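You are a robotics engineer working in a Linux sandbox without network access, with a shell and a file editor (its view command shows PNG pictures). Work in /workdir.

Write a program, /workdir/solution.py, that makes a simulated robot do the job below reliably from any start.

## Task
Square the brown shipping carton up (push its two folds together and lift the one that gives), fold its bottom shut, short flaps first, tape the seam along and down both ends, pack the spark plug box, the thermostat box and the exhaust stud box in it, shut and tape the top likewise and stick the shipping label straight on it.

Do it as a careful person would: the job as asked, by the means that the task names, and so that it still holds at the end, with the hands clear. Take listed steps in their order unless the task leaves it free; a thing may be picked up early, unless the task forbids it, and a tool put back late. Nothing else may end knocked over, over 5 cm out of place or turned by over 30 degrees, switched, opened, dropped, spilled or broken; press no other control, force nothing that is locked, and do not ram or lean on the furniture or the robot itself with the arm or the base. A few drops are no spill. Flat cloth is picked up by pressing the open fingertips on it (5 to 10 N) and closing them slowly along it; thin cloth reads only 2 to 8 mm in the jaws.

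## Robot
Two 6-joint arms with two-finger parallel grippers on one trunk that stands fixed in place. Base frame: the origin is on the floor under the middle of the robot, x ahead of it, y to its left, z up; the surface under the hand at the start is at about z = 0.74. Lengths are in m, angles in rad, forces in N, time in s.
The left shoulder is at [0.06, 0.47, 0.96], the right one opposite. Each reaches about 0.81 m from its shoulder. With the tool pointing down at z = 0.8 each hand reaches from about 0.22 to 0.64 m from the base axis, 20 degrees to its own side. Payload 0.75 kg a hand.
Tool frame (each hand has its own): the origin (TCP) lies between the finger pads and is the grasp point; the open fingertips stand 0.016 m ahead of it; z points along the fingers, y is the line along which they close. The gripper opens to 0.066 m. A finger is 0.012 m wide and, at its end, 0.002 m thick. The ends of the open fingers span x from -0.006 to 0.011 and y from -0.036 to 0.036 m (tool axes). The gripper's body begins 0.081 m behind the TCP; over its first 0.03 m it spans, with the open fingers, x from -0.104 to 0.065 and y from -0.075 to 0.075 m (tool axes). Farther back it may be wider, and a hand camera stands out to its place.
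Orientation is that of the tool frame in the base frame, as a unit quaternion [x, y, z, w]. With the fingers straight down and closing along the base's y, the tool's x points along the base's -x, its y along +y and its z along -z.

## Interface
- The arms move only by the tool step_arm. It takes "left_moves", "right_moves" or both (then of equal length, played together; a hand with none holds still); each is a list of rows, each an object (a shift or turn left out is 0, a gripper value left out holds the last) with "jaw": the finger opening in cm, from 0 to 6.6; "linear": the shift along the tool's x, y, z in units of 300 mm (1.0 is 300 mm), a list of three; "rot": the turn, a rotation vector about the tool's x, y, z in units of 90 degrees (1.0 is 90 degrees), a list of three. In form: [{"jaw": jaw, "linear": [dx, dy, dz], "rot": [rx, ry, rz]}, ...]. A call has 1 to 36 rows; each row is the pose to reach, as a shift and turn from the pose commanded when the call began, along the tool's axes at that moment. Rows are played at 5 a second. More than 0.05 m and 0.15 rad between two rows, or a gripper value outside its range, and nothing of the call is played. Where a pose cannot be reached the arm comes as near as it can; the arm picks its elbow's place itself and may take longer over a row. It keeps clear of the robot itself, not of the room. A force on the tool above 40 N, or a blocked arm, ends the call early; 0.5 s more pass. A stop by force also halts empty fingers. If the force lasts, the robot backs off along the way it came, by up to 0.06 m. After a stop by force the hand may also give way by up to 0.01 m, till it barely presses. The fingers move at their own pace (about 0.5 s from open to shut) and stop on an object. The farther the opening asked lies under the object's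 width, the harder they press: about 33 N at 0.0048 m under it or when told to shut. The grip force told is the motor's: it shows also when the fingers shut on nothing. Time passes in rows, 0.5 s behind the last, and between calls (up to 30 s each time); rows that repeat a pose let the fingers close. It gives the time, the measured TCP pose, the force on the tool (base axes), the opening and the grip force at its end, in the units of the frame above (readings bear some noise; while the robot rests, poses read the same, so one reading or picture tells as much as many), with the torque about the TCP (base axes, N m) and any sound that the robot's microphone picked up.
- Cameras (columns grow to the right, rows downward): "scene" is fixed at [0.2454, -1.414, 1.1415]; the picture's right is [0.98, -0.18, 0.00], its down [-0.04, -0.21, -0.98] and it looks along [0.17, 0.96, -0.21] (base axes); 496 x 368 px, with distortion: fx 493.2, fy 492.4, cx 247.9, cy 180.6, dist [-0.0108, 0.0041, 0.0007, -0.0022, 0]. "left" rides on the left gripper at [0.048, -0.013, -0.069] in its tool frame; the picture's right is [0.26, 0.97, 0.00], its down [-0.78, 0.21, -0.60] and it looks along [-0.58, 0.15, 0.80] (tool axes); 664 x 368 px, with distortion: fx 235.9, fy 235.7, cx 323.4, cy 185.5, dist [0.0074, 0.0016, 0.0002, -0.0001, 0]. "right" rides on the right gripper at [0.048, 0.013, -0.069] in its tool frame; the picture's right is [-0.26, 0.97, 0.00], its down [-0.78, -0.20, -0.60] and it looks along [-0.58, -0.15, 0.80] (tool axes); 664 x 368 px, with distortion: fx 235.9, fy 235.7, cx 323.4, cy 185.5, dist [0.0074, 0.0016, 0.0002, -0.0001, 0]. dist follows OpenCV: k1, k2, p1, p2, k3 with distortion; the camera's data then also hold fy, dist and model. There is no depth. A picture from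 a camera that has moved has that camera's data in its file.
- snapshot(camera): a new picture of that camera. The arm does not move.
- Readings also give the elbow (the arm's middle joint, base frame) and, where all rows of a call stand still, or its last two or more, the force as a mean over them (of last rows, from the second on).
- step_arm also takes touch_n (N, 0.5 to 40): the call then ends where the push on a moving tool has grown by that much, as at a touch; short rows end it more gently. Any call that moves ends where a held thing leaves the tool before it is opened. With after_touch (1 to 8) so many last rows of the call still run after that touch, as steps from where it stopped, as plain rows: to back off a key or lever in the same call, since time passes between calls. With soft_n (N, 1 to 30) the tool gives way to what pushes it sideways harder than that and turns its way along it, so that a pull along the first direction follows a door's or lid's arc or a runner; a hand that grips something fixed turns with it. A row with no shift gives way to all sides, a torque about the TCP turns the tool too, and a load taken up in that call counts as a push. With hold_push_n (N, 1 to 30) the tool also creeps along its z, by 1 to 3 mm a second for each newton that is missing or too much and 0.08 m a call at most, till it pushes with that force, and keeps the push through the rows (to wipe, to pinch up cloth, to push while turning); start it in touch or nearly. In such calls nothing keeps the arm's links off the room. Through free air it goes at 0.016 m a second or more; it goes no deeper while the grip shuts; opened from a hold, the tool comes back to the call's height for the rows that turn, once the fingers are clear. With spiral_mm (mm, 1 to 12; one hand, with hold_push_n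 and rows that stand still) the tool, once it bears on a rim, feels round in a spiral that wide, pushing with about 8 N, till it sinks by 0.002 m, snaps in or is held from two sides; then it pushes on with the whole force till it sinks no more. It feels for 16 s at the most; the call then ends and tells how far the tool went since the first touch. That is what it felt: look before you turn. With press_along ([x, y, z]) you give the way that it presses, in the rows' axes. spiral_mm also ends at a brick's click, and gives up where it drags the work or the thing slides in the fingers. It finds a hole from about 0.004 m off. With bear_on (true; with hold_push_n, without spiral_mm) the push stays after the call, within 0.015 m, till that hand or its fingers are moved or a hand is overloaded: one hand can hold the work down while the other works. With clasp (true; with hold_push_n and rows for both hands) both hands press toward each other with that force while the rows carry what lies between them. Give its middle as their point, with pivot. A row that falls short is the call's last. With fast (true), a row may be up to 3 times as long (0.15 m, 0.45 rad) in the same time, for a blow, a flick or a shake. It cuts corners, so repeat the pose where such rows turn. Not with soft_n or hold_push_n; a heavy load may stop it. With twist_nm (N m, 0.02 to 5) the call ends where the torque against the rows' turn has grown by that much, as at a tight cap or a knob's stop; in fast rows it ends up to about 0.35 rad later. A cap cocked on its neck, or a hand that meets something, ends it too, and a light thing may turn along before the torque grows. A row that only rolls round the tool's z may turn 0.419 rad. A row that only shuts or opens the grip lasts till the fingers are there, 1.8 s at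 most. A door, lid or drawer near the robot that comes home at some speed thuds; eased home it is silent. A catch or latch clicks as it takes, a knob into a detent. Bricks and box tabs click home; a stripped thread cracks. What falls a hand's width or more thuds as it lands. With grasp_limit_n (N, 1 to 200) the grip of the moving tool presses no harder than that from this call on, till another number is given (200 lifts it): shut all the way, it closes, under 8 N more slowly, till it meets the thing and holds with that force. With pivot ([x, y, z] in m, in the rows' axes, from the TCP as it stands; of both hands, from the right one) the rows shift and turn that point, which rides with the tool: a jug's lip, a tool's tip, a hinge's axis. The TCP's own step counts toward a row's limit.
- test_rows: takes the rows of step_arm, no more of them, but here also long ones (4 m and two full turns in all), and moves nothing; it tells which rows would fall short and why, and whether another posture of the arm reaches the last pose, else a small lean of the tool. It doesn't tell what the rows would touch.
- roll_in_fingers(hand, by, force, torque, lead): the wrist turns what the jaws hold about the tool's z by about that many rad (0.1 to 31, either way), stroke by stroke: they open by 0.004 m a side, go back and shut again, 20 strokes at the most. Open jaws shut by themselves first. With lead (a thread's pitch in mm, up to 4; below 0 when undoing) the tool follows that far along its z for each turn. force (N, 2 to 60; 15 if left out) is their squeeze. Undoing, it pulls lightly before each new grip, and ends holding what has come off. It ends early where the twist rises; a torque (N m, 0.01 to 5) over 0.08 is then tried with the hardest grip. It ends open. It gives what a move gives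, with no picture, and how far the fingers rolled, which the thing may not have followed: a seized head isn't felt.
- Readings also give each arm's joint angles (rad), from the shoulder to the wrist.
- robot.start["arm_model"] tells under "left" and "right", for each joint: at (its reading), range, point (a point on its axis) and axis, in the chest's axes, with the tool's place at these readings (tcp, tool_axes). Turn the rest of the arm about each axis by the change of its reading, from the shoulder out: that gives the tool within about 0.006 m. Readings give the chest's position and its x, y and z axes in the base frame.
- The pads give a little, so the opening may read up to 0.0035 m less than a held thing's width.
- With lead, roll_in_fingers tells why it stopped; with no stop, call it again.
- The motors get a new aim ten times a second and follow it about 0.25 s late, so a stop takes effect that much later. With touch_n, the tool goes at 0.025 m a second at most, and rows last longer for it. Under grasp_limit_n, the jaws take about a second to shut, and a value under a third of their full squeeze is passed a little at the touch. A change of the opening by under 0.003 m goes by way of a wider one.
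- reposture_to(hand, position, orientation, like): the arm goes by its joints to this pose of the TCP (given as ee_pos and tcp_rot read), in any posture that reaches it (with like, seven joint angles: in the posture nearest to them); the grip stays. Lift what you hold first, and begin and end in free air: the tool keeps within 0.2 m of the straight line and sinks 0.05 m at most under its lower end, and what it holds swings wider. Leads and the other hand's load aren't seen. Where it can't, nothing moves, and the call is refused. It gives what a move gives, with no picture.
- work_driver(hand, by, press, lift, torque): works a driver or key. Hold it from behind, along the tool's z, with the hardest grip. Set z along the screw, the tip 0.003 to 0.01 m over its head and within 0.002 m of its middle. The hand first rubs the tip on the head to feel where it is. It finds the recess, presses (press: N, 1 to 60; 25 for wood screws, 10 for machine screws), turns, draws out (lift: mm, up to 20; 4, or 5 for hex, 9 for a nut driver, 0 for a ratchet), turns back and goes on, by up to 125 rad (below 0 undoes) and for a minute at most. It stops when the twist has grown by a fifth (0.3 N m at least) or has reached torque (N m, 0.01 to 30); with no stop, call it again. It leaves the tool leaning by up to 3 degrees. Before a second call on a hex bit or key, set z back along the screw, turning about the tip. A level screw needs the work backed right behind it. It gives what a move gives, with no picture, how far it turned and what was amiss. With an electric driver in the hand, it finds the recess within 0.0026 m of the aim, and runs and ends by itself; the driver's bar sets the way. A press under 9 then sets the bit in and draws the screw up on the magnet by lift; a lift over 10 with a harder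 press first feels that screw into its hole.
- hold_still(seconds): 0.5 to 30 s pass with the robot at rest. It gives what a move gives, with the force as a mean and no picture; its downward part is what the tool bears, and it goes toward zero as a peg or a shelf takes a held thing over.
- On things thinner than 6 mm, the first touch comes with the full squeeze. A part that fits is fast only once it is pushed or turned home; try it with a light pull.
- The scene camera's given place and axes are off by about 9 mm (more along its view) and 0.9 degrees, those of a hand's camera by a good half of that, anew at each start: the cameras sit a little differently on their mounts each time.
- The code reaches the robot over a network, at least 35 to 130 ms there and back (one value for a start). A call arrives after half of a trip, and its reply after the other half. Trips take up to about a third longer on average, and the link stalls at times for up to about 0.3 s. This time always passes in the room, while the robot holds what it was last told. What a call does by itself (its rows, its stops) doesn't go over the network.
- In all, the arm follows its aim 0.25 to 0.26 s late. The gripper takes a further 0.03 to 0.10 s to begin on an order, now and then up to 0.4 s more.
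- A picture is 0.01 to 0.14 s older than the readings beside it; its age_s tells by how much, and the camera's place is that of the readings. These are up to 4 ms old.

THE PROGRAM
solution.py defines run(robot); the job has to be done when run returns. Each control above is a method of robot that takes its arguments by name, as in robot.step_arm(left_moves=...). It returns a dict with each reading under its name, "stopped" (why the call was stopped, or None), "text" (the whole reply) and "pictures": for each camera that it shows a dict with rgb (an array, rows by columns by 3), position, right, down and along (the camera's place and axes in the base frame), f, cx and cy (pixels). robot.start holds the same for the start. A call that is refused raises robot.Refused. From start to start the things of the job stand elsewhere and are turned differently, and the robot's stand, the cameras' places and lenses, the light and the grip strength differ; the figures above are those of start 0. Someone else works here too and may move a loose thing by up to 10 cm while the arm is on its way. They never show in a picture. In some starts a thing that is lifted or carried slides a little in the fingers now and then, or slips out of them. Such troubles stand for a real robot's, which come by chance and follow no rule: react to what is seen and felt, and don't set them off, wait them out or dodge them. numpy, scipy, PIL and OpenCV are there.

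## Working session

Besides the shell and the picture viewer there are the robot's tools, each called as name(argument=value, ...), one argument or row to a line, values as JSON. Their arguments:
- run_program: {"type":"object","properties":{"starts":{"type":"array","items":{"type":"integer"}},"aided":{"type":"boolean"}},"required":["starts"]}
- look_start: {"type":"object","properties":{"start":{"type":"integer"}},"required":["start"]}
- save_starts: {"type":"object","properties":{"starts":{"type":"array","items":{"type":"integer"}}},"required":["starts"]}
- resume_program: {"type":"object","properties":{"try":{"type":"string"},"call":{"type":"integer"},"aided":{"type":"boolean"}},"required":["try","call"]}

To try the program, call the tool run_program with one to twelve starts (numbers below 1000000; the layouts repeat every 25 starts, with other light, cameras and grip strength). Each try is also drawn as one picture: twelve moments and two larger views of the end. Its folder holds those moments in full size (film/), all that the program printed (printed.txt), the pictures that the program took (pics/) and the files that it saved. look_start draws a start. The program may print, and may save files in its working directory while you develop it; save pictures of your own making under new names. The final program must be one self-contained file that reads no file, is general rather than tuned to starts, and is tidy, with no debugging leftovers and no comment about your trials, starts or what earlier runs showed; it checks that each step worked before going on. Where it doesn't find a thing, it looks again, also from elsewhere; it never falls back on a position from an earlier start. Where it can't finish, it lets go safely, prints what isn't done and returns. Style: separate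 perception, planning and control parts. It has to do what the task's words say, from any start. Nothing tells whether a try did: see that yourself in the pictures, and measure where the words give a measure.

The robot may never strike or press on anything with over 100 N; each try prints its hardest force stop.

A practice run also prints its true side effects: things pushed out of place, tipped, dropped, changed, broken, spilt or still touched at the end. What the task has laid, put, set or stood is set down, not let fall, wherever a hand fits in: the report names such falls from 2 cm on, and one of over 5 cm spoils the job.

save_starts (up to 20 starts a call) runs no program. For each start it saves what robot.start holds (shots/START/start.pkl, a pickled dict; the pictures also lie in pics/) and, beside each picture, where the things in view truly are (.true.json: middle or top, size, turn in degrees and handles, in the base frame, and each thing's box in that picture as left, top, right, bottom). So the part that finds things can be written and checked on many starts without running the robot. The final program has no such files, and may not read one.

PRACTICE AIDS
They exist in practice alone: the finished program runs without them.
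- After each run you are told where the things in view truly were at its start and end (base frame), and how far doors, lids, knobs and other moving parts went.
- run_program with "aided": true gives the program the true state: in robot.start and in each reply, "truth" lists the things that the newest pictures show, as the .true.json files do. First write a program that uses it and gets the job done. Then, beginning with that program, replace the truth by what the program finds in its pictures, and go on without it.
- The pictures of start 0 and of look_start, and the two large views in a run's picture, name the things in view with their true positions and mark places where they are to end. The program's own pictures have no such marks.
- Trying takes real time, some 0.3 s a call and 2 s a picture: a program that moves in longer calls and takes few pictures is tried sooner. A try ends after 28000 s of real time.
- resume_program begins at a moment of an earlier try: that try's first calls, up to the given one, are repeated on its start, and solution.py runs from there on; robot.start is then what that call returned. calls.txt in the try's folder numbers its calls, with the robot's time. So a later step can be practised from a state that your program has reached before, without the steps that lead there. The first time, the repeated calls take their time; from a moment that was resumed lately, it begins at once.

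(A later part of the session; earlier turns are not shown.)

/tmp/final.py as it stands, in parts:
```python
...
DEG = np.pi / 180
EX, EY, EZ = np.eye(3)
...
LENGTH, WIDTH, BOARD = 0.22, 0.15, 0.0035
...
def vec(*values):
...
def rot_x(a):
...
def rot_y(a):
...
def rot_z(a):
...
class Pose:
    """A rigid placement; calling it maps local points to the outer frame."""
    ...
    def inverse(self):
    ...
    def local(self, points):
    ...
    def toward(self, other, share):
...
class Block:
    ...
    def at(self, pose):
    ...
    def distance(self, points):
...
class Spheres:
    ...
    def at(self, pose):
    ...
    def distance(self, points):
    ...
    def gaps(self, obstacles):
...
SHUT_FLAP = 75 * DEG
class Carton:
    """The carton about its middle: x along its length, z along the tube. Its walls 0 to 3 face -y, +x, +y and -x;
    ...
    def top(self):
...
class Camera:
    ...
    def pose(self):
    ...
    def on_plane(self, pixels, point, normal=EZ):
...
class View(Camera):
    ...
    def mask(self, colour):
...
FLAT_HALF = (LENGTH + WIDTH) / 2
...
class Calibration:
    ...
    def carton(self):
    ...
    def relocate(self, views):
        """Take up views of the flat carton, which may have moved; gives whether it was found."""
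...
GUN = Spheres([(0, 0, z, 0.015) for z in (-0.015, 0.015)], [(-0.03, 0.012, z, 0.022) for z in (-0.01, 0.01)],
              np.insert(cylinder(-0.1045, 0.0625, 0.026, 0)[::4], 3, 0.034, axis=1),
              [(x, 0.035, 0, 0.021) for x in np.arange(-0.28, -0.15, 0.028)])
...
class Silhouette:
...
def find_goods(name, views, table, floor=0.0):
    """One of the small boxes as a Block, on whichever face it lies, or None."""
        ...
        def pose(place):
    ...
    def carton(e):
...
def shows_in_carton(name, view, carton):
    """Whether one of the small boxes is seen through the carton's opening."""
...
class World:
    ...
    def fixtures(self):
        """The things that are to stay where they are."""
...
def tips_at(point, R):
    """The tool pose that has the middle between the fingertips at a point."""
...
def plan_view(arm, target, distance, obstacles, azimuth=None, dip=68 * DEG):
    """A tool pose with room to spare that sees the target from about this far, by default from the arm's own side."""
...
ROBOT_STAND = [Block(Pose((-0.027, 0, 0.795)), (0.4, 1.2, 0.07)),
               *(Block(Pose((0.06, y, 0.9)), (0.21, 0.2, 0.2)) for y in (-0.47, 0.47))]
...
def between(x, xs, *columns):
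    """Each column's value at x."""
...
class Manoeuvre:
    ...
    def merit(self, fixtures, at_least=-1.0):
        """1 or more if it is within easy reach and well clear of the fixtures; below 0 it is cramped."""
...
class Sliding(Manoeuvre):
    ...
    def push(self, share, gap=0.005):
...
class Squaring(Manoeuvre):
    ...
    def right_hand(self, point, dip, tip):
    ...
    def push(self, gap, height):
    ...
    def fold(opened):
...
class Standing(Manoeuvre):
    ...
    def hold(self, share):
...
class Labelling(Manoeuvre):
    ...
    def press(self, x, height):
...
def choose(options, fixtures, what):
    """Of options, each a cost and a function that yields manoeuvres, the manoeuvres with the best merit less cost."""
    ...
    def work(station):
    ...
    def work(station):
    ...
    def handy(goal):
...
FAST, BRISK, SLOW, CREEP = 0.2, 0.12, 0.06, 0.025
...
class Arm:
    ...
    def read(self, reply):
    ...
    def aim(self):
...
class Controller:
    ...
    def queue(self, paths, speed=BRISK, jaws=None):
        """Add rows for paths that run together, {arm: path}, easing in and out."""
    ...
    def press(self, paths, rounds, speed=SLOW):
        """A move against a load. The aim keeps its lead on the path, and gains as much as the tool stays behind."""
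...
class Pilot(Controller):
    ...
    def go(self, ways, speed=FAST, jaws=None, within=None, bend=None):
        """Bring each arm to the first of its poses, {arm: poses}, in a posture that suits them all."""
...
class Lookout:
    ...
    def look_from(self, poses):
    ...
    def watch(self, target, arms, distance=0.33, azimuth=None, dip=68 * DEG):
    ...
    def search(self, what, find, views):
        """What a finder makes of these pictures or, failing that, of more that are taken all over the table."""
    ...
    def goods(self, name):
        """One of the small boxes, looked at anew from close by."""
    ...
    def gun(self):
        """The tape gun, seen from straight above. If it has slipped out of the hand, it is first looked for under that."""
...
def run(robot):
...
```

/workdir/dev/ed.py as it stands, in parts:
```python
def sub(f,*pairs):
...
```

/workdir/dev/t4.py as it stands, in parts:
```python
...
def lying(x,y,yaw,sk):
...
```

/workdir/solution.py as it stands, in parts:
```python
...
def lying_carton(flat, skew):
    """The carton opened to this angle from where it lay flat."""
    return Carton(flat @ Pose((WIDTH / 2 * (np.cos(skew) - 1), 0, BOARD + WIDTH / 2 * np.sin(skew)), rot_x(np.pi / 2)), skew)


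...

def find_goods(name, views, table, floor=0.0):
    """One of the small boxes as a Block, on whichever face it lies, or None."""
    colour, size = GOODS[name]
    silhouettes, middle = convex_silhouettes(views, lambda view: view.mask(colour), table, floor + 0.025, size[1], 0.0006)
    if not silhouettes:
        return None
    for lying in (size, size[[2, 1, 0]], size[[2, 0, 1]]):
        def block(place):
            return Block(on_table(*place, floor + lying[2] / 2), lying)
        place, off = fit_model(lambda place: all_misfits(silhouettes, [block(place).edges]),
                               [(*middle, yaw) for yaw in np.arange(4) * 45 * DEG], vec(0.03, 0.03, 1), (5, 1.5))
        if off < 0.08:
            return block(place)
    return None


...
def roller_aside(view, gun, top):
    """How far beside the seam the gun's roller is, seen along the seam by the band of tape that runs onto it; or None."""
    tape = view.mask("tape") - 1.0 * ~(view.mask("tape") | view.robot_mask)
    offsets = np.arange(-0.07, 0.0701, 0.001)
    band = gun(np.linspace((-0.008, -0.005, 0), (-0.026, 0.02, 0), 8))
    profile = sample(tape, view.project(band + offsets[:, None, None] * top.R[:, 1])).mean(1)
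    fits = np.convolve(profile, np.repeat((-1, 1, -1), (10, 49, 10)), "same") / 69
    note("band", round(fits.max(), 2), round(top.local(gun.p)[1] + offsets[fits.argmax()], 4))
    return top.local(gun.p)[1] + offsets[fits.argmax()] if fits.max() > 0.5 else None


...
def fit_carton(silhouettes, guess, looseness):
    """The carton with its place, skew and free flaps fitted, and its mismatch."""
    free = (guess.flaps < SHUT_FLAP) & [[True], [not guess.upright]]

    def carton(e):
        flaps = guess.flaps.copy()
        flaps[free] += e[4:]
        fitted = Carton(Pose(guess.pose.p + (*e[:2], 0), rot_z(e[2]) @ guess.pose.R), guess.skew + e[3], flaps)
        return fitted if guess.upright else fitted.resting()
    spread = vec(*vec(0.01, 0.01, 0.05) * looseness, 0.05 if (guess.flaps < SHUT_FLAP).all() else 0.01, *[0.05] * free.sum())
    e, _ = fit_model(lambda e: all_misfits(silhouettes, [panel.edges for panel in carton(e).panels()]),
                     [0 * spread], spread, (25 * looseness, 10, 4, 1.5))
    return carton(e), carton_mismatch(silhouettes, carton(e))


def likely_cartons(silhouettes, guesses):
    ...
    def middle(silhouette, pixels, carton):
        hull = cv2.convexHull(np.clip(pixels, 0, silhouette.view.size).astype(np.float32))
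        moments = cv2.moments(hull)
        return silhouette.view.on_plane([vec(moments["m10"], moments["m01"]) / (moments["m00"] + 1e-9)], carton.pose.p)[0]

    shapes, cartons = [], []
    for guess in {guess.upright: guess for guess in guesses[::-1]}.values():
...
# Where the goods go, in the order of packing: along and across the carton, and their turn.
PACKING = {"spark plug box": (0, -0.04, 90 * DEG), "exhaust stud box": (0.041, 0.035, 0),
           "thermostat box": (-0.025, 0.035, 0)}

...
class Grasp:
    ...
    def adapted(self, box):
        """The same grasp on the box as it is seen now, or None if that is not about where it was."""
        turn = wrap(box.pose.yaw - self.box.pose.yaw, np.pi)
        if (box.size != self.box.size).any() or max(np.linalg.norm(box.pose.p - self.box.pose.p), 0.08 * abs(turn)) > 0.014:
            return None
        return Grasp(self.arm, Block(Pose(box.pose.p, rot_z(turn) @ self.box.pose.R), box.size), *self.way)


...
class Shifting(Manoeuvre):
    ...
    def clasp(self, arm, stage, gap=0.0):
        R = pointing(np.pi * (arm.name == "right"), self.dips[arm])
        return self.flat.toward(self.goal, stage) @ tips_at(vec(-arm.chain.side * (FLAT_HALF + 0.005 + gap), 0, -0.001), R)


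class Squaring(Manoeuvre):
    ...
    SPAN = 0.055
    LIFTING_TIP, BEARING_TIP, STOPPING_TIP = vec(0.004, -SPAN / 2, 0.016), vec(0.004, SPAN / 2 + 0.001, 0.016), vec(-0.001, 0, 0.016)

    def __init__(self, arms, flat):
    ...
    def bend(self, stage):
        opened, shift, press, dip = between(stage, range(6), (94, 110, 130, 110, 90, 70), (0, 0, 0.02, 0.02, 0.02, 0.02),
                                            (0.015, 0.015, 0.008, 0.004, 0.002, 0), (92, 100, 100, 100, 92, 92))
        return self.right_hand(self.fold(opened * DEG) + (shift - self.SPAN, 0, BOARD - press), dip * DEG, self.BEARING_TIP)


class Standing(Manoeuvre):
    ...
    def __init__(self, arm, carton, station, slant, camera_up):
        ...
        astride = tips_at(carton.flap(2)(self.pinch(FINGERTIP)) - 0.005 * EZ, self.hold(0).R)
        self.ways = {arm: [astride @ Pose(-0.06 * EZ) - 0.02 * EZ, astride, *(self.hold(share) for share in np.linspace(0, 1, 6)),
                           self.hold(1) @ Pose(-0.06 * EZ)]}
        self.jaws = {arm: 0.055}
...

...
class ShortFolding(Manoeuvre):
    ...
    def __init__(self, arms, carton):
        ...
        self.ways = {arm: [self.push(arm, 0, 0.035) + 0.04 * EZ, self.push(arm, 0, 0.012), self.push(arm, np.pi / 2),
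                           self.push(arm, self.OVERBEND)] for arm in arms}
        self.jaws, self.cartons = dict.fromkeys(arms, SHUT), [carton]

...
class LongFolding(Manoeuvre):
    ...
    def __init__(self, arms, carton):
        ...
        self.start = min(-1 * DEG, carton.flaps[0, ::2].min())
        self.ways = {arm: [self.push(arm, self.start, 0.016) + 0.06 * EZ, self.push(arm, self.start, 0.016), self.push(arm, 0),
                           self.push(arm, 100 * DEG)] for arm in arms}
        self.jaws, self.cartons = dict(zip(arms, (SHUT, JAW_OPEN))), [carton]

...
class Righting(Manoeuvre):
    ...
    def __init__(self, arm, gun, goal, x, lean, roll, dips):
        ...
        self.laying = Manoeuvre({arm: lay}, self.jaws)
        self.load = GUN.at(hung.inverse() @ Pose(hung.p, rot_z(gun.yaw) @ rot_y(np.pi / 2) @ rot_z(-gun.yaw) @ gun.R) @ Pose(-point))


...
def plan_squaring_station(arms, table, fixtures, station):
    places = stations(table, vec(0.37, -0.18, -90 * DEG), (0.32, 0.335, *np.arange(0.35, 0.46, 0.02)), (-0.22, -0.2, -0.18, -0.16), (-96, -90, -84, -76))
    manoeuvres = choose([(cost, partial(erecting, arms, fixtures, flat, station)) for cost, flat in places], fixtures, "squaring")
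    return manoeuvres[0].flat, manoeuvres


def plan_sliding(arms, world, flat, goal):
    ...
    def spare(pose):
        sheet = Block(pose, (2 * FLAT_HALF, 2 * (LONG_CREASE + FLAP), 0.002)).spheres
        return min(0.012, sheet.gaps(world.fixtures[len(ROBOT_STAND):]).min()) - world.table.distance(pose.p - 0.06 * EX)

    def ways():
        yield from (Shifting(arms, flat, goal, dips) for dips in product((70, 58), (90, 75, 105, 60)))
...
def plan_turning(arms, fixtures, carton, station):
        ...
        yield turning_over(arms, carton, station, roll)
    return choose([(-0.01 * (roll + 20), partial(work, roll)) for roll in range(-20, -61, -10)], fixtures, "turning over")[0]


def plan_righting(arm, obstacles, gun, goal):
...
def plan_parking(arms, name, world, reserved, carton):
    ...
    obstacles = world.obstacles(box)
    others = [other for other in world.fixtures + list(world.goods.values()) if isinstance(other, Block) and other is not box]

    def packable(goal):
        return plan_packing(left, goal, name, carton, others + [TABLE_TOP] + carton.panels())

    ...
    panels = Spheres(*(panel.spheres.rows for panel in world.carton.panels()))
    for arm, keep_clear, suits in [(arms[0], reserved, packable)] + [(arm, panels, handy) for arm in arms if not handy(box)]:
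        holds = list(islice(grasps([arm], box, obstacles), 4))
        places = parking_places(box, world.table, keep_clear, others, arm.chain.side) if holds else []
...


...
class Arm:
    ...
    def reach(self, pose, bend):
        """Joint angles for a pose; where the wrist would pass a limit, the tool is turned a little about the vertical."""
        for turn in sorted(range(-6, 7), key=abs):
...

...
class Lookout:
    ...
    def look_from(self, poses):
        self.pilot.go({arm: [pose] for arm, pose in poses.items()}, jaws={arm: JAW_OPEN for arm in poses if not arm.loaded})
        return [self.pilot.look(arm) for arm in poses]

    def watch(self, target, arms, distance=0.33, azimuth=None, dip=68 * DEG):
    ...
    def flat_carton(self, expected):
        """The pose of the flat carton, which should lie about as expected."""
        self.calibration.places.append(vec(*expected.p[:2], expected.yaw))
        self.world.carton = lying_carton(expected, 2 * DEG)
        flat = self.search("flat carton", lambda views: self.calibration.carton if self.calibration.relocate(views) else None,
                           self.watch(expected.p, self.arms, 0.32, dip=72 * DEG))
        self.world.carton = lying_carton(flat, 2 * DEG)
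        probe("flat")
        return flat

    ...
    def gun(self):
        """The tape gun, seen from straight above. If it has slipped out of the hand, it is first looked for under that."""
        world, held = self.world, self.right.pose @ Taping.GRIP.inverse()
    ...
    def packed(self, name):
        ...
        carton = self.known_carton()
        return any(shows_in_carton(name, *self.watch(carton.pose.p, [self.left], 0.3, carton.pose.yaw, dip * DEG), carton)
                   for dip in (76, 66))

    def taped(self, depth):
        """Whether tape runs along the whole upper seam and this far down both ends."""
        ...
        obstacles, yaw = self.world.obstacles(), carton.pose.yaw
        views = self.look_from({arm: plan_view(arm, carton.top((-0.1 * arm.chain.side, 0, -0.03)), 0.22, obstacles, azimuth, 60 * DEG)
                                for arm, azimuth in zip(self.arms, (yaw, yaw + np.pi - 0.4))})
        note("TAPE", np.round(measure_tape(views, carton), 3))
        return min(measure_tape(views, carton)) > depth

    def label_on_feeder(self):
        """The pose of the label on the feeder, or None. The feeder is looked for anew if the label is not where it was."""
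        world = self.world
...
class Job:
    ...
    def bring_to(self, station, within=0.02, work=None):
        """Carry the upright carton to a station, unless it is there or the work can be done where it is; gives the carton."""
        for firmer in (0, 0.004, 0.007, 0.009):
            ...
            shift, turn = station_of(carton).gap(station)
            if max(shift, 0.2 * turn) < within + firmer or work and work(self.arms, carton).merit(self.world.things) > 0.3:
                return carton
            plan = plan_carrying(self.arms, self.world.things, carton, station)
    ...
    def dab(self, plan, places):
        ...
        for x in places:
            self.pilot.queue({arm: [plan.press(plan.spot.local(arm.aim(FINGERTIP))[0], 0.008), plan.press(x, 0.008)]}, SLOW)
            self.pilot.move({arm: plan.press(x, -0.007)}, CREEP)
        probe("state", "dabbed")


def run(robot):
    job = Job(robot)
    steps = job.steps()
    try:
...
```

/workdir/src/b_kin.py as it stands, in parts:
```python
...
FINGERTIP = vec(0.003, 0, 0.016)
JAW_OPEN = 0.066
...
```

```bash
cd /workdir; grep -n "floor" src/*.py | cut -c1-140; cat > /tmp/e5.py <<'E'
exec(open('/workdir/dev/ed.py').read())
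sub('a_shape','''    return Carton(flat @ Pose((WIDTH / 2 * (np.cos(skew) - 1), 0, BOARD + WIDTH / 2 * np.sin(skew)), rot_x(np.pi / 2)),
                  skew)''','''    middle = vec(WIDTH / 2 * (np.cos(skew) - 1), 0, BOARD + WIDTH / 2 * np.sin(skew))
    return Carton(flat @ Pose(middle, rot_x(np.pi / 2)), skew)''')
sub('e_things','def find_goods(name, views, table, floor=0.0):','def find_goods(name, views, table):',
'''view.mask(colour), table,
                                             floor + 0.025, size[1], 0.0006)''','view.mask(colour), table, 0.025, size[1], 0.0006)',
'floor + lying[2] / 2','lying[2] / 2',
"How far beside the seam the gun's roller is, seen along the seam by the band of tape that runs onto it; or None.",
"How far beside the seam the gun's roller is, judged by the band of tape that runs onto it; or None.",
'''    spread = vec(*vec(0.01, 0.01, 0.05) * looseness, 0.05
                 if (guess.flaps < SHUT_FLAP).all() else 0.01, *[0.05] * free.sum())
''','''    skewing = 0.05 if (guess.flaps < SHUT_FLAP).all() else 0.01
    spread = vec(*vec(0.01, 0.01, 0.05) * looseness, skewing, *[0.05] * free.sum())
''',
'''        return silhouette.view.on_plane([vec(moments["m10"], moments["m01"]) / (moments["m00"] + 1e-9)],
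                                        carton.pose.p)[0]
''','''        centroid = vec(moments["m10"], moments["m01"]) / (moments["m00"] + 1e-9)
        return silhouette.view.on_plane([centroid], carton.pose.p)[0]
''')
sub('j_grasp','''        if (box.size != self.box.size).any() or max(np.linalg.norm(box.pose.p - self.box.pose.p), 0.08 * abs(turn)) > 0.014:
''','''        shift = np.linalg.norm(box.pose.p - self.box.pose.p)
        if (box.size != self.box.size).any() or max(shift, 0.08 * abs(turn)) > 0.014:
''','''"exhaust stud box": (0.041, 0.035, 0),
           "thermostat box": (-0.025, 0.035, 0)}''','''"thermostat box": (-0.028, 0.035, 0),
           "exhaust stud box": (0.041, 0.035, 0)}''')
sub('k_moves','''        return self.flat.toward(self.goal, stage) @ tips_at(vec(-arm.chain.side * (FLAT_HALF + 0.005 + gap), 0, -0.001), R)
''','''        point = vec(-arm.chain.side * (FLAT_HALF + 0.005 + gap), 0, -0.001)
        return self.flat.toward(self.goal, stage) @ tips_at(point, R)
''','''    LIFTING_TIP, BEARING_TIP, STOPPING_TIP = vec(0.004, -SPAN / 2, 0.016), vec(0.004, SPAN / 2 + 0.001, 0.016), vec(-0.001, 0, 0.016)
''','''    LIFTING_TIP, BEARING_TIP = vec(0.004, -SPAN / 2, 0.016), vec(0.004, SPAN / 2 + 0.001, 0.016)
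    STOPPING_TIP = vec(-0.001, 0, 0.016)
''','''        self.load = GUN.at(hung.inverse() @ Pose(hung.p, rot_z(gun.yaw) @ rot_y(np.pi / 2) @ rot_z(-gun.yaw) @ gun.R) @ Pose(-point))
''','''        nose_down = rot_z(gun.yaw) @ rot_y(np.pi / 2) @ rot_z(-gun.yaw) @ gun.R
        self.load = GUN.at(hung.inverse() @ Pose(hung.p, nose_down) @ Pose(-point))
''','''        opened, shift, press, dip = between(stage, range(6), (94, 110, 130, 110, 90, 70),
                                            (0, 0, 0.02, 0.02, 0.02, 0.02),
''','''        opened, shift, press, dip = between(stage, range(6),
                                            (94, 110, 130, 110, 90, 70), (0, 0, 0.02, 0.02, 0.02, 0.02),
''','''        return self.right_hand(self.fold(opened * DEG) + (shift - self.SPAN, 0, BOARD - press),
                               dip * DEG, self.BEARING_TIP)
''','''        point = self.fold(opened * DEG) + (shift - self.SPAN, 0, BOARD - press)
        return self.right_hand(point, dip * DEG, self.BEARING_TIP)
''','''np.linspace(0, 1, 6)),
                           self.hold(1)''','np.linspace(0, 1, 6)), self.hold(1)',
'''                           self.push(arm, 0),
                           self.push(arm, 100''','                           self.push(arm, 0), self.push(arm, 100',
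'''self.push(arm, self.OVERBEND)]
                     for arm in arms}''','self.push(arm, self.OVERBEND)] for arm in arms}')
sub('l_layout','''        return min(0.012,
                   sheet.gaps(world.fixtures[len(ROBOT_STAND):]).min()) - world.table.distance(pose.p - 0.06 * EX)
''','''        gap = sheet.gaps(world.fixtures[len(ROBOT_STAND):]).min()
        return min(0.012, gap) - world.table.distance(pose.p - 0.06 * EX)
''','''    others = [other
              for other in world.fixtures + list(world.goods.values()) if isinstance(other, Block) and other is not box]
''','''    others = [other for other in world.things if isinstance(other, Block) and other is not box]
''','''    for arm, keep_clear, suits in [(arms[0], reserved, packable)] + [(arm, panels, handy) for arm in arms if not handy(box)]:
''','''    aims = [(arms[0], reserved, packable)] + [(arm, panels, handy) for arm in arms if not handy(box)]
    for arm, keep_clear, suits in aims:
''','''    manoeuvres = choose([(cost, partial(erecting, arms, fixtures, flat, station)) for cost, flat in places],
                        fixtures, "squaring")
''','''    options = [(cost, partial(erecting, arms, fixtures, flat, station)) for cost, flat in places]
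    manoeuvres = choose(options, fixtures, "squaring")
''','''    return choose([(-0.01 * (roll + 20), partial(work, roll)) for roll in range(-20, -61, -10)],
                  fixtures, "turning over")[0]
''','''    options = [(-0.01 * (roll + 20), partial(work, roll)) for roll in range(-20, -61, -10)]
    return choose(options, fixtures, "turning over")[0]
''')
sub('m_ctrl',"where the wrist would pass a limit, the tool is turned a little about the vertical.","at a limit of the wrist, the tool is turned a little about the vertical.")
sub('n_look',"The tape gun, seen from straight above. If it has slipped out of the hand, it is first looked for under that.",
"The tape gun, seen from straight above. If it has slipped out of the hand, it is looked for under that.",
"The pose of the label on the feeder, or None. The feeder is looked for anew if the label is not where it was.",
"The pose of the label on the feeder, or None. If it is not where it was, the feeder is looked for anew.",
'''        flat = self.search("flat carton", lambda views: self.calibration.carton
                           if self.calibration.relocate(views) else None,
                           self.watch(expected.p, self.arms, 0.32, dip=72 * DEG))
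''','''        flat = self.search("flat carton", find, self.watch(expected.p, self.arms, 0.32, dip=72 * DEG))
''','''which should lie about as expected."""
''','''which should lie about as expected."""
        def find(views):
            return self.calibration.carton if self.calibration.relocate(views) else None
''','''        return any(shows_in_carton(name, *self.watch(carton.pose.p, [self.left], 0.3, carton.pose.yaw, dip * DEG),
                                   carton)
                   for dip in (76, 66))
''','''        views = (self.watch(carton.pose.p, [self.left], 0.3, carton.pose.yaw, dip * DEG)[0] for dip in (76, 66))
        return any(shows_in_carton(name, view, carton) for view in views)
''','''        views = self.look_from({arm: plan_view(arm, carton.top((-0.1 * arm.chain.side, 0, -0.03)),
                                               0.22, obstacles, azimuth, 60 * DEG)
                                for arm, azimuth in zip(self.arms, (yaw, yaw + np.pi - 0.4))})
''','''        ends = carton.top([(-0.1, 0, -0.03), (0.1, 0, -0.03)])
        views = self.look_from({arm: plan_view(arm, end, 0.22, obstacles, azimuth, 60 * DEG)
                                for arm, end, azimuth in zip(self.arms, ends, (yaw, yaw + np.pi - 0.4))})
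''','''        self.pilot.go({arm: [pose] for arm, pose in poses.items()},
                      jaws={arm: JAW_OPEN for arm in poses if not arm.loaded})
''','''        jaws = {arm: JAW_OPEN for arm in poses if not arm.loaded}
        self.pilot.go({arm: [pose] for arm, pose in poses.items()}, jaws=jaws)
''')
sub('p_job',"Carry the upright carton to a station, unless it is there or the work can be done where it is; gives the carton.",
"Carry the upright carton to a station, unless the work can be done where it is; gives the carton.",
'''            if max(shift, 0.2 * turn) < within + firmer or work and work(self.arms, carton).merit(self.world.things) > 0.3:
''','''            is_there = max(shift, 0.2 * turn) < within + firmer
            if is_there or work and work(self.arms, carton).merit(self.world.things) > 0.3:
''','''            self.pilot.queue({arm: [plan.press(plan.spot.local(arm.aim(FINGERTIP))[0], 0.008), plan.press(x, 0.008)]},
                             SLOW)
''','''            here = plan.spot.local(arm.aim(FINGERTIP))[0]
            self.pilot.queue({arm: [plan.press(here, 0.008), plan.press(x, 0.008)]}, SLOW)
''')
sub('q_run','''def run(robot):
''','''def run(robot):
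    """Do the job's steps in order; if one cannot be done, say what is left and let go safely."""
''')
E
python3 /tmp/e5.py; grep -n "self.side" src/b_kin.py | head -2;  OMP_NUM_THREADS=1 python3 dev/dry1.py | cut -c1-150; python3 dev/final.py; grep -n -i "start [0-9]\|trial\|debug\|earlier run\|probe\|note(\|open(\|truth" solution.py
```

```text
src/e_things.py:126:def find_goods(name, views, table, floor=0.0):
src/e_things.py:130:                                             floor + 0.025, size[1], 0.0006)
src/e_things.py:135:            return Block(on_table(*place, floor + lying[2] / 2), lying)
25:        self.side = 1.0 if name == "left" else -1.0
26:        self.mirror = np.diag([1.0, -self.side, 1.0])
0: 919 calls 334 pics 92 hops 4 cpu 38 merit 0.5 390,-160,-90 360,20,-75 380,-185,-62 360,80,-90
1: 926 calls 335 pics 93 hops 6 cpu 31 merit 0.3 350,-180,-96 360,0,-75 360,-170,-59 360,-170,-59
2: 892 calls 315 pics 87 hops 2 cpu 41 merit 0.5 390,-180,-90 360,20,-75 380,-185,-62 380,-185,-62
3: 941 calls 335 pics 92 hops 2 cpu 30 merit 0.2 390,-180,-90 390,0,-67 400,-185,-62 400,-185,-62
4: 942 calls 345 pics 95 hops 6 cpu 35 merit 0.3 350,-180,-96 360,0,-75 360,-170,-59 360,-170,-59
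5: 898 calls 322 pics 87 hops 6 cpu 39 merit 0.5 390,-180,-90 375,0,-67 360,-170,-59 360,-170,-59
6: 966 calls 355 pics 95 hops 10 cpu 46 merit 0.3 335,-180,-96 360,0,-75 360,-170,-59 360,80,-90
7: 928 calls 338 pics 92 hops 6 cpu 34 merit 0.3 350,-180,-96 360,0,-75 360,-170,-59 360,-170,-59
8: 883 calls 320 pics 87 hops 6 cpu 29 merit 0.5 390,-160,-90 375,0,-67 360,-170,-59 360,-170,-59
9: 950 calls 344 pics 95 hops 4 cpu 36 merit 0.3 370,-180,-96 360,0,-75 380,-185,-62 380,-185,-62
10: 909 calls 334 pics 89 hops 6 cpu 40 merit 0.5 390,-180,-90 360,20,-75 360,-170,-59 360,-170,-59
11: 939 calls 338 pics 92 hops 6 cpu 31 merit 0.3 335,-180,-90 360,0,-75 360,-170,-59 360,-170,-59
12: 912 calls 332 pics 89 hops 6 cpu 43 merit 0.5 390,-180,-90 375,0,-67 360,-170,-59 360,-170,-59
13: 890 calls 324 pics 90 hops 5 cpu 35 merit 0.3 370,-180,-96 360,0,-75 380,-185,-62 380,-185,-62
15: 943 calls 345 pics 95 hops 6 cpu 39 merit 0.1 320,-180,-90 360,0,-75 360,-170,-59 360,-170,-59
16: 920 calls 337 pics 92 hops 6 cpu 37 merit 0.3 350,-180,-96 360,0,-75 360,-170,-59 360,-170,-59
17: 891 calls 322 pics 90 hops 4 cpu 35 merit 0.3 370,-180,-96 360,0,-75 380,-185,-62 380,-185,-62
18: 898 calls 324 pics 90 hops 4 cpu 35 merit 0.3 370,-180,-96 360,0,-75 380,-185,-62 380,-185,-62
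19: 909 calls 335 pics 89 hops 8 cpu 40 merit 0.5 390,-180,-90 375,0,-67 360,-170,-59 360,-170,-59
20: 916 calls 337 pics 92 hops 6 cpu 34 merit 0.3 350,-180,-96 360,0,-75 360,-170,-59 360,-170,-59
21: 916 calls 334 pics 93 hops 6 cpu 36 merit 0.3 335,-160,-90 360,0,-75 360,-170,-59 360,-170,-59
22: 952 calls 344 pics 95 hops 4 cpu 51 merit 0.5 390,-180,-90 360,20,-75 380,-185,-62 380,-185,-62
23: 899 calls 330 pics 90 hops 6 cpu 31 merit 0.3 350,-160,-90 360,0,-75 360,-170,-59 360,-170,-59
unused: []
undefined: []
3130 lines; longest 120 over 120: 0
```

run_program(
  starts=[91,92,94,95,97,99,102,104,106,109,111,114],
)

```text
start 91: the program ran to its end; ended at 1236 s after 610 calls; force stops 2, the hardest at 40 N; side effects: none; picture: runs/073_start91/film.png
truly, at the start (base frame, m): brown shipping carton middle [0.392, -0.138, 0.742], turned -95.0 degrees; spark plug box middle [0.397, 0.224, 0.76], turned 12.0 degrees; brown shipping carton inside top [0.347, -0.135, 0.818], turned -95.0 degrees; thermostat box middle [0.303, 0.083, 0.76], turned 145.0 degrees; exhaust stud box middle [0.446, 0.014, 0.755], turned 71.0 degrees; shipping label middle [0.533, 0.13, 0.815], turned -90.0 degrees; brown shipping carton front bottom flap middle [0.303, -0.131, 0.742], turned to 0.0 degrees (shut 90.0, open 0.0); brown shipping carton left bottom flap middle [0.31, -0.096, 0.748], turned to 0.0 degrees (shut 90.0, open 0.0); brown shipping carton back bottom flap middle [0.291, -0.28, 0.751], turned to 0.0 degrees (shut 90.0, open 0.0); label feeder middle [0.566, 0.13, 0.777], turned -90.0 degrees; brown shipping carton left wall middle [0.395, -0.103, 0.748], turned to 2.0 degrees (shut 90.0, open 0.0); brown shipping carton back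 wall middle [0.38, -0.288, 0.751], turned to 178.0 degrees (shut 90.0, open 0.0); brown shipping carton left top flap middle [0.479, -0.11, 0.748], turned to 0.0 degrees (shut 90.0, open 0.0); brown shipping carton front top flap middle [0.48, -0.146, 0.742], turned to 0.0 degrees (shut 90.0, open 0.0); brown shipping carton back top flap middle [0.468, -0.295, 0.751], turned to 0.0 degrees (shut 90.0, open 0.0)
truly, at the end (base frame, m): brown shipping carton middle [0.426, -0.147, 0.792], turned -63.0 degrees; shipping label middle [0.384, -0.158, 0.845], turned -153.0 degrees; brown shipping carton right top flap middle [0.392, -0.251, 0.839], turned to 90.0 degrees (shut 90.0, open 0.0); brown shipping carton back top flap middle [0.325, -0.205, 0.843], turned to 89.9 degrees (shut 90.0, open 0.0); brown shipping carton right wall middle [0.41, -0.284, 0.792], turned to 88.0 degrees (shut 90.0, open 0.0); red tape gun middle [0.42, -0.53, 0.769], turned 11.0 degrees; brown shipping carton back wall middle [0.292, -0.222, 0.792], turned to 92.0 degrees (shut 90.0, open 0.0); brown shipping carton front top flap middle [0.392, -0.165, 0.843], turned to 90.3 degrees (shut 90.0, open 0.0); brown shipping carton left top flap middle [0.326, -0.119, 0.839], turned to 90.5 degrees (shut 90.0, open 0.0); brown shipping carton left wall middle [0.307, -0.086, 0.792], turned to 88.0 degrees (shut 90.0, open 0.0)
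truly, parts that move: brown shipping carton front bottom flap turns from 90 (shut) to 0 (open) degrees: 0 at the start, -1.6 to 90.3 on the way, 90 at the end; brown shipping carton left bottom flap turns from 90 (shut) to 0 (open) degrees: 0 at the start, 0 to 150.9 on the way, 89.7 at the end; brown shipping carton back bottom flap turns from 90 (shut) to 0 (open) degrees: 0 at the start, -12.8 to 90.4 on the way, 90 at the end; brown shipping carton left wall turns from 90 (shut) to 0 (open) degrees: 2 at the start, 2 to 134.3 on the way, 88 at the end; brown shipping carton back wall turns from 90 (shut) to 0 (open) degrees: 178 at the start, 45.7 to 178 on the way, 92 at the end; brown shipping carton left top flap turns from 90 (shut) to 0 (open) degrees: 0 at the start, 0 to 150.3 on the way, 90.5 at the end; brown shipping carton front top flap turns from 90 (shut) to 0 (open) degrees: 0 at the start, -103.6 to 90.4 on the way, 90.3 at the end; brown shipping carton back top flap turns from 90 (shut) to 0 (open) degrees: 0 at the start, -102.8 to 90.4 on the way, 89.9 at the end
Trouble: the exhaust stud box has been moved.
Trouble: the left hand has lost its hold.
Trouble: stopped in row 7 (right hand): the force on the tool passed its limit at 40 N (the readings are from after the stop); the commanded pose is now the measured one.
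Trouble: stopped in row 7 (right hand): the force on the tool passed its limit at 40 N (the readings are from after the stop); the commanded pose is now the measured one.

start 92: the program ran to its end; ended at 1191 s after 549 calls; force stops 0; side effects: none; picture: runs/073_start92/film.png
truly, at the start (base frame, m): brown shipping carton middle [0.506, -0.045, 0.742], turned -85.0 degrees; spark plug box middle [0.314, 0.117, 0.76], turned 139.0 degrees; brown shipping carton inside top [0.462, -0.049, 0.818], turned -85.0 degrees; thermostat box middle [0.348, 0.35, 0.76], turned -165.0 degrees; exhaust stud box middle [0.467, 0.134, 0.755], turned -38.0 degrees; shipping label middle [0.591, 0.222, 0.815], turned -93.0 degrees; label feeder middle [0.624, 0.22, 0.777], turned -93.0 degrees; brown shipping carton left bottom flap middle [0.418, -0.017, 0.748], turned to 0.0 degrees (shut 90.0, open 0.0); brown shipping carton front bottom flap middle [0.417, -0.053, 0.742], turned to 0.0 degrees (shut 90.0, open 0.0); brown shipping carton back bottom flap middle [0.43, -0.202, 0.751], turned to 0.0 degrees (shut 90.0, open 0.0); brown shipping carton left wall middle [0.503, -0.01, 0.748], turned to 2.0 degrees (shut 90.0, open 0.0); brown shipping carton left top flap middle [0.588, -0.003, 0.748], turned to 0.0 degrees (shut 90.0, open 0.0); brown shipping carton back wall middle [0.518, -0.195, 0.751], turned to 178.0 degrees (shut 90.0, open 0.0); brown shipping carton front top flap middle [0.595, -0.038, 0.742], turned to 0.0 degrees (shut 90.0, open 0.0)
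truly, at the end (base frame, m): brown shipping carton middle [0.45, -0.15, 0.792], turned -63.0 degrees; shipping label middle [0.34, -0.191, 0.845], turned -153.0 degrees; brown shipping carton right top flap middle [0.415, -0.253, 0.839], turned to 89.9 degrees (shut 90.0, open 0.0); brown shipping carton back top flap middle [0.349, -0.206, 0.843], turned to 90.0 degrees (shut 90.0, open 0.0); brown shipping carton right wall middle [0.433, -0.286, 0.792], turned to 88.5 degrees (shut 90.0, open 0.0); red tape gun middle [0.468, -0.488, 0.769], turned 12.0 degrees; brown shipping carton back wall middle [0.315, -0.223, 0.792], turned to 91.5 degrees (shut 90.0, open 0.0); brown shipping carton front top flap middle [0.416, -0.167, 0.843], turned to 90.2 degrees (shut 90.0, open 0.0); brown shipping carton left top flap middle [0.35, -0.12, 0.839], turned to 89.9 degrees (shut 90.0, open 0.0); brown shipping carton left wall middle [0.332, -0.087, 0.792], turned to 88.5 degrees (shut 90.0, open 0.0)
truly, parts that move: brown shipping carton left bottom flap turns from 90 (shut) to 0 (open) degrees: 0 at the start, 0 to 151.4 on the way, 89.7 at the end; brown shipping carton front bottom flap turns from 90 (shut) to 0 (open) degrees: 0 at the start, -1.5 to 90.4 on the way, 90 at the end; brown shipping carton back bottom flap turns from 90 (shut) to 0 (open) degrees: 0 at the start, -13.2 to 90.4 on the way, 90 at the end; brown shipping carton left wall turns from 90 (shut) to 0 (open) degrees: 2 at the start, 2 to 135 on the way, 88.5 at the end; brown shipping carton left top flap turns from 90 (shut) to 0 (open) degrees: 0 at the start, 0 to 151.5 on the way, 89.9 at the end; brown shipping carton back wall turns from 90 (shut) to 0 (open) degrees: 178 at the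 start, 45 to 178 on the way, 91.5 at the end; brown shipping carton front top flap turns from 90 (shut) to 0 (open) degrees: 0 at the start, -101.7 to 90.3 on the way, 90.2 at the end; brown shipping carton right bottom flap turns from 90 (shut) to 0 (open) degrees: -0 at the start, -0 to 151.1 on the way, 89.7 at the end

start 94: the program ran to its end; ended at 1227 s after 616 calls; force stops 3, the hardest at 48 N; side effects: none; picture: runs/073_start94/film.png
truly, at the start (base frame, m): brown shipping carton middle [0.379, -0.134, 0.742], turned -104.0 degrees; spark plug box middle [0.556, -0.027, 0.76], turned 11.0 degrees; brown shipping carton inside top [0.335, -0.123, 0.818], turned -104.0 degrees; thermostat box middle [0.326, 0.219, 0.76], turned -18.0 degrees; exhaust stud box middle [0.3, 0.05, 0.755], turned -148.0 degrees; shipping label middle [0.546, 0.151, 0.815], turned -79.0 degrees; brown shipping carton left bottom flap middle [0.305, -0.079, 0.748], turned to 0.0 degrees (shut 90.0, open 0.0); brown shipping carton front bottom flap middle [0.292, -0.112, 0.742], turned to 0.0 degrees (shut 90.0, open 0.0); brown shipping carton left wall middle [0.387, -0.1, 0.748], turned to 2.0 degrees (shut 90.0, open 0.0); brown shipping carton back bottom flap middle [0.256, -0.258, 0.751], turned to 0.0 degrees (shut 90.0, open 0.0); label feeder middle [0.579, 0.157, 0.777], turned -79.0 degrees; brown shipping carton back wall middle [0.342, -0.279, 0.751], turned to 178.0 degrees (shut 90.0, open 0.0); brown shipping carton left top flap middle [0.47, -0.121, 0.748], turned to 0.0 degrees (shut 90.0, open 0.0); brown shipping carton front top flap middle [0.465, -0.156, 0.742], turned to 0.0 degrees (shut 90.0, open 0.0); brown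 shipping carton back top flap middle [0.428, -0.301, 0.751], turned to 0.0 degrees (shut 90.0, open 0.0)
truly, at the end (base frame, m): brown shipping carton middle [0.425, -0.128, 0.792], turned -59.0 degrees; shipping label middle [0.387, -0.135, 0.845], turned -150.0 degrees; brown shipping carton right top flap middle [0.397, -0.233, 0.839], turned to 90.0 degrees (shut 90.0, open 0.0); brown shipping carton back top flap middle [0.328, -0.191, 0.843], turned to 89.9 degrees (shut 90.0, open 0.0); red tape gun middle [0.413, -0.53, 0.769], turned 12.0 degrees; brown shipping carton right wall middle [0.417, -0.265, 0.792], turned to 88.1 degrees (shut 90.0, open 0.0); brown shipping carton back wall middle [0.295, -0.21, 0.792], turned to 91.9 degrees (shut 90.0, open 0.0); brown shipping carton front top flap middle [0.392, -0.147, 0.843], turned to 90.3 degrees (shut 90.0, open 0.0); brown shipping carton left top flap middle [0.324, -0.105, 0.839], turned to 90.2 degrees (shut 90.0, open 0.0); brown shipping carton front bottom flap middle [0.392, -0.147, 0.742], turned to 90.0 degrees (shut 90.0, open 0.0); brown shipping carton left wall middle [0.303, -0.073, 0.792], turned to 88.1 degrees (shut 90.0, open 0.0); leaflet middle [0.703, -0.315, 0.873], turned -90.0 degrees
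truly, parts that move: brown shipping carton left bottom flap turns from 90 (shut) to 0 (open) degrees: 0 at the start, 0 to 151.4 on the way, 89.7 at the end; brown shipping carton front bottom flap turns from 90 (shut) to 0 (open) degrees: 0 at the start, -1.5 to 90.3 on the way, 90 at the end; brown shipping carton left wall turns from 90 (shut) to 0 (open) degrees: 2 at the start, 2 to 133 on the way, 88.1 at the end; brown shipping carton back bottom flap turns from 90 (shut) to 0 (open) degrees: 0 at the start, -13.5 to 90.3 on the way, 90 at the end; brown shipping carton back wall turns from 90 (shut) to 0 (open) degrees: 178 at the start, 47 to 178 on the way, 91.9 at the end; brown shipping carton left top flap turns from 90 (shut) to 0 (open) degrees: 0 at the start, 0 to 150 on the way, 90.2 at the end; brown shipping carton front top flap turns from 90 (shut) to 0 (open) degrees: 0 at the start, -99.4 to 90.4 on the way, 90.3 at the end; brown shipping carton back top flap turns from 90 (shut) to 0 (open) degrees: 0 at the start, -102.1 to 90.3 on the way, 89.9 at the end
Trouble: the right hand has lost its hold.
Trouble: stopped in row 1 (right hand): the force on the tool passed its limit at 48 N (the readings are from after the stop); the commanded pose is now the measured one.
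Trouble: the right arm cannot work at [ 0.572 -0.029  0.829].
Trouble: stopped in row 7 (right hand): the force on the tool passed its limit at 40 N (the readings are from after the stop); the commanded pose is now the measured one.
Trouble: stopped in row 6 (right hand): the force on the tool passed its limit at 40 N (the readings are from after the stop); the commanded pose is now the measured one.

start 95: the program ran to its end; ended at 983 s after 496 calls; force stops 0; side effects: none; picture: runs/073_start95/film.png
truly, at the start (base frame, m): brown shipping carton middle [0.39, -0.125, 0.742], turned -90.0 degrees; spark plug box middle [0.383, 0.033, 0.76], turned -97.0 degrees; brown shipping carton inside top [0.345, -0.125, 0.818], turned -90.0 degrees; thermostat box middle [0.308, 0.229, 0.76], turned 28.0 degrees; exhaust stud box middle [0.393, 0.16, 0.755], turned -167.0 degrees; shipping label middle [0.533, 0.13, 0.815], turned -90.0 degrees; brown shipping carton left bottom flap middle [0.305, -0.09, 0.748], turned to 0.0 degrees (shut 90.0, open 0.0); brown shipping carton front bottom flap middle [0.301, -0.125, 0.742], turned to 0.0 degrees (shut 90.0, open 0.0); brown shipping carton left wall middle [0.39, -0.09, 0.748], turned to 2.0 degrees (shut 90.0, open 0.0); brown shipping carton back bottom flap middle [0.301, -0.275, 0.751], turned to 0.0 degrees (shut 90.0, open 0.0); brown shipping carton back wall middle [0.39, -0.275, 0.751], turned to 178.0 degrees (shut 90.0, open 0.0); brown shipping carton left top flap middle [0.475, -0.09, 0.748], turned to 0.0 degrees (shut 90.0, open 0.0); brown shipping carton front top flap middle [0.479, -0.125, 0.742], turned to 0.0 degrees (shut 90.0, open 0.0); brown shipping carton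 back top flap middle [0.479, -0.275, 0.751], turned to 0.0 degrees (shut 90.0, open 0.0); label feeder middle [0.566, 0.13, 0.777], turned -90.0 degrees
truly, at the end (base frame, m): brown shipping carton middle [0.43, -0.135, 0.792], turned -58.0 degrees; shipping label middle [0.388, -0.144, 0.845], turned -148.0 degrees; brown shipping carton right top flap middle [0.404, -0.241, 0.839], turned to 90.0 degrees (shut 90.0, open 0.0); brown shipping carton back top flap middle [0.335, -0.2, 0.843], turned to 89.8 degrees (shut 90.0, open 0.0); brown shipping carton right wall middle [0.425, -0.272, 0.792], turned to 88.0 degrees (shut 90.0, open 0.0); red tape gun middle [0.41, -0.538, 0.769], turned 11.0 degrees; brown shipping carton back wall middle [0.302, -0.22, 0.792], turned to 92.0 degrees (shut 90.0, open 0.0); brown shipping carton front top flap middle [0.397, -0.155, 0.843], turned to 90.3 degrees (shut 90.0, open 0.0); brown shipping carton left top flap middle [0.328, -0.114, 0.839], turned to 90.0 degrees (shut 90.0, open 0.0); brown shipping carton front bottom flap middle [0.397, -0.155, 0.742], turned to 90.0 degrees (shut 90.0, open 0.0); brown shipping carton left wall middle [0.307, -0.083, 0.792], turned to 88.0 degrees (shut 90.0, open 0.0)
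truly, parts that move: brown shipping carton left bottom flap turns from 90 (shut) to 0 (open) degrees: 0 at the start, 0 to 150.9 on the way, 89.7 at the end; brown shipping carton front bottom flap turns from 90 (shut) to 0 (open) degrees: 0 at the start, -1.5 to 90.3 on the way, 90 at the end; brown shipping carton left wall turns from 90 (shut) to 0 (open) degrees: 2 at the start, 2 to 133.4 on the way, 88 at the end; brown shipping carton back bottom flap turns from 90 (shut) to 0 (open) degrees: 0 at the start, -14 to 90.4 on the way, 90 at the end; brown shipping carton back wall turns from 90 (shut) to 0 (open) degrees: 178 at the start, 46.6 to 178 on the way, 92 at the end; brown shipping carton left top flap turns from 90 (shut) to 0 (open) degrees: 0 at the start, -0.1 to 150.8 on the way, 90 at the end; brown shipping carton front top flap turns from 90 (shut) to 0 (open) degrees: 0 at the start, -103.9 to 90.4 on the way, 90.3 at the end; brown shipping carton back top flap turns from 90 (shut) to 0 (open) degrees: 0 at the start, -99.3 to 90.3 on the way, 89.8 at the end

start 97: the program ran to its end; ended at 1205 s after 642 calls; force stops 2, the hardest at 40 N; side effects: none; picture: runs/073_start97/film.png
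truly, at the start (base frame, m): brown shipping carton middle [0.518, -0.197, 0.742], turned -99.0 degrees; spark plug box middle [0.333, -0.003, 0.76], turned -92.0 degrees; brown shipping carton inside top [0.474, -0.19, 0.818], turned -99.0 degrees; thermostat box middle [0.426, 0.045, 0.76], turned 0.0 degrees; exhaust stud box middle [0.333, -0.174, 0.755], turned 59.0 degrees; shipping label middle [0.604, 0.126, 0.815], turned -110.0 degrees; brown shipping carton back bottom flap middle [0.407, -0.331, 0.751], turned to 0.0 degrees (shut 90.0, open 0.0); brown shipping carton front bottom flap middle [0.431, -0.183, 0.742], turned to 0.0 degrees (shut 90.0, open 0.0); brown shipping carton left bottom flap middle [0.44, -0.149, 0.748], turned to 0.0 degrees (shut 90.0, open 0.0); brown shipping carton right bottom flap middle [0.406, -0.367, 0.744], turned to -0.0 degrees (shut 90.0, open 0.0); brown shipping carton back wall middle [0.495, -0.345, 0.751], turned to 178.0 degrees (shut 90.0, open 0.0); brown shipping carton left wall middle [0.524, -0.162, 0.748], turned to 2.0 degrees (shut 90.0, open 0.0); brown shipping carton back top flap middle [0.583, -0.359, 0.751], turned to 0.0 degrees (shut 90.0, open 0.0); brown shipping carton front top flap middle [0.606, -0.211, 0.742], turned to 0.0 degrees (shut 90.0, open 0.0); brown shipping carton left top flap middle [0.608, -0.176, 0.748], turned to 0.0 degrees (shut 90.0, open 0.0); label feeder middle [0.635, 0.114, 0.777], turned -110.0 degrees
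truly, at the end (base frame, m): brown shipping carton middle [0.452, -0.152, 0.792], turned -62.0 degrees; shipping label middle [0.344, -0.198, 0.845], turned -153.0 degrees; brown shipping carton right top flap middle [0.419, -0.256, 0.839], turned to 89.9 degrees (shut 90.0, open 0.0); brown shipping carton back top flap middle [0.352, -0.211, 0.843], turned to 90.1 degrees (shut 90.0, open 0.0); brown shipping carton right wall middle [0.438, -0.289, 0.792], turned to 88.1 degrees (shut 90.0, open 0.0); brown shipping carton back wall middle [0.319, -0.229, 0.792], turned to 91.9 degrees (shut 90.0, open 0.0); brown shipping carton front top flap middle [0.418, -0.17, 0.843], turned to 90.2 degrees (shut 90.0, open 0.0); red tape gun middle [0.463, -0.577, 0.769], turned 12.0 degrees; brown shipping carton left top flap middle [0.351, -0.125, 0.839], turned to 90.7 degrees (shut 90.0, open 0.0); brown shipping carton left wall middle [0.332, -0.092, 0.792], turned to 88.1 degrees (shut 90.0, open 0.0)
truly, parts that move: brown shipping carton back bottom flap turns from 90 (shut) to 0 (open) degrees: 0 at the start, -14.9 to 90.4 on the way, 90 at the end; brown shipping carton front bottom flap turns from 90 (shut) to 0 (open) degrees: 0 at the start, -1.5 to 90.3 on the way, 90 at the end; brown shipping carton left bottom flap turns from 90 (shut) to 0 (open) degrees: 0 at the start, 0 to 150.6 on the way, 89.7 at the end; brown shipping carton right bottom flap turns from 90 (shut) to 0 (open) degrees: -0 at the start, -0 to 150.3 on the way, 89.7 at the end; brown shipping carton back wall turns from 90 (shut) to 0 (open) degrees: 178 at the start, 47.2 to 178 on the way, 91.9 at the end; brown shipping carton left wall turns from 90 (shut) to 0 (open) degrees: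 2 at the start, 2 to 132.8 on the way, 88.1 at the end; brown shipping carton back top flap turns from 90 (shut) to 0 (open) degrees: 0 at the start, -102.8 to 90.4 on the way, 90.1 at the end; brown shipping carton front top flap turns from 90 (shut) to 0 (open) degrees: 0 at the start, -103.4 to 90.4 on the way, 90.2 at the end
Trouble: the left hand has lost its hold.
Trouble: the fingers missed the exhaust stud box.
Trouble: stopped in row 7 (right hand): the force on the tool passed its limit at 40 N (the readings are from after the stop); the commanded pose is now the measured one.
Trouble: stopped in row 6 (right hand): the force on the tool passed its limit at 40 N (the readings are from after the stop); the commanded pose is now the measured one.

start 99: the program ran to its end; ended at 1165 s after 565 calls; force stops 0; side effects: none; picture: runs/073_start99/film.png
truly, at the start (base frame, m): brown shipping carton middle [0.466, -0.161, 0.742], turned -89.0 degrees; spark plug box middle [0.366, 0.081, 0.76], turned 50.0 degrees; brown shipping carton inside top [0.422, -0.162, 0.818], turned -89.0 degrees; thermostat box middle [0.488, 0.182, 0.76], turned 134.0 degrees; exhaust stud box middle [0.498, 0.051, 0.755], turned 110.0 degrees; shipping label middle [0.63, 0.079, 0.815], turned -87.0 degrees; brown shipping carton left bottom flap middle [0.38, -0.128, 0.748], turned to 0.0 degrees (shut 90.0, open 0.0); brown shipping carton front bottom flap middle [0.377, -0.163, 0.742], turned to 0.0 degrees (shut 90.0, open 0.0); brown shipping carton left wall middle [0.465, -0.126, 0.748], turned to 2.0 degrees (shut 90.0, open 0.0); brown shipping carton back bottom flap middle [0.381, -0.313, 0.751], turned to 0.0 degrees (shut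 90.0, open 0.0); brown shipping carton right bottom flap middle [0.385, -0.348, 0.744], turned to -0.0 degrees (shut 90.0, open 0.0); brown shipping carton back wall middle [0.469, -0.311, 0.751], turned to 178.0 degrees (shut 90.0, open 0.0); brown shipping carton left top flap middle [0.55, -0.124, 0.748], turned to 0.0 degrees (shut 90.0, open 0.0); brown shipping carton right wall middle [0.47, -0.346, 0.744], turned to 2.0 degrees (shut 90.0, open 0.0); brown shipping carton front top flap middle [0.555, -0.159, 0.742], turned to 0.0 degrees (shut 90.0, open 0.0); label feeder middle [0.663, 0.081, 0.777], turned -87.0 degrees
truly, at the end (base frame, m): brown shipping carton middle [0.475, -0.143, 0.792], turned -60.0 degrees; shipping label middle [0.435, -0.152, 0.845], turned -151.0 degrees; brown shipping carton right top flap middle [0.445, -0.248, 0.839], turned to 90.0 degrees (shut 90.0, open 0.0); brown shipping carton back top flap middle [0.377, -0.204, 0.843], turned to 89.9 degrees (shut 90.0, open 0.0); brown shipping carton right wall middle [0.465, -0.28, 0.792], turned to 88.0 degrees (shut 90.0, open 0.0); brown shipping carton back wall middle [0.344, -0.223, 0.792], turned to 92.0 degrees (shut 90.0, open 0.0); brown shipping carton front top flap middle [0.442, -0.162, 0.843], turned to 90.3 degrees (shut 90.0, open 0.0); red tape gun middle [0.511, -0.539, 0.769], turned 13.0 degrees; brown shipping carton left top flap middle [0.374, -0.118, 0.839], turned to 90.2 degrees (shut 90.0, open 0.0); brown shipping carton left wall middle [0.354, -0.086, 0.792], turned to 88.0 degrees (shut 90.0, open 0.0)
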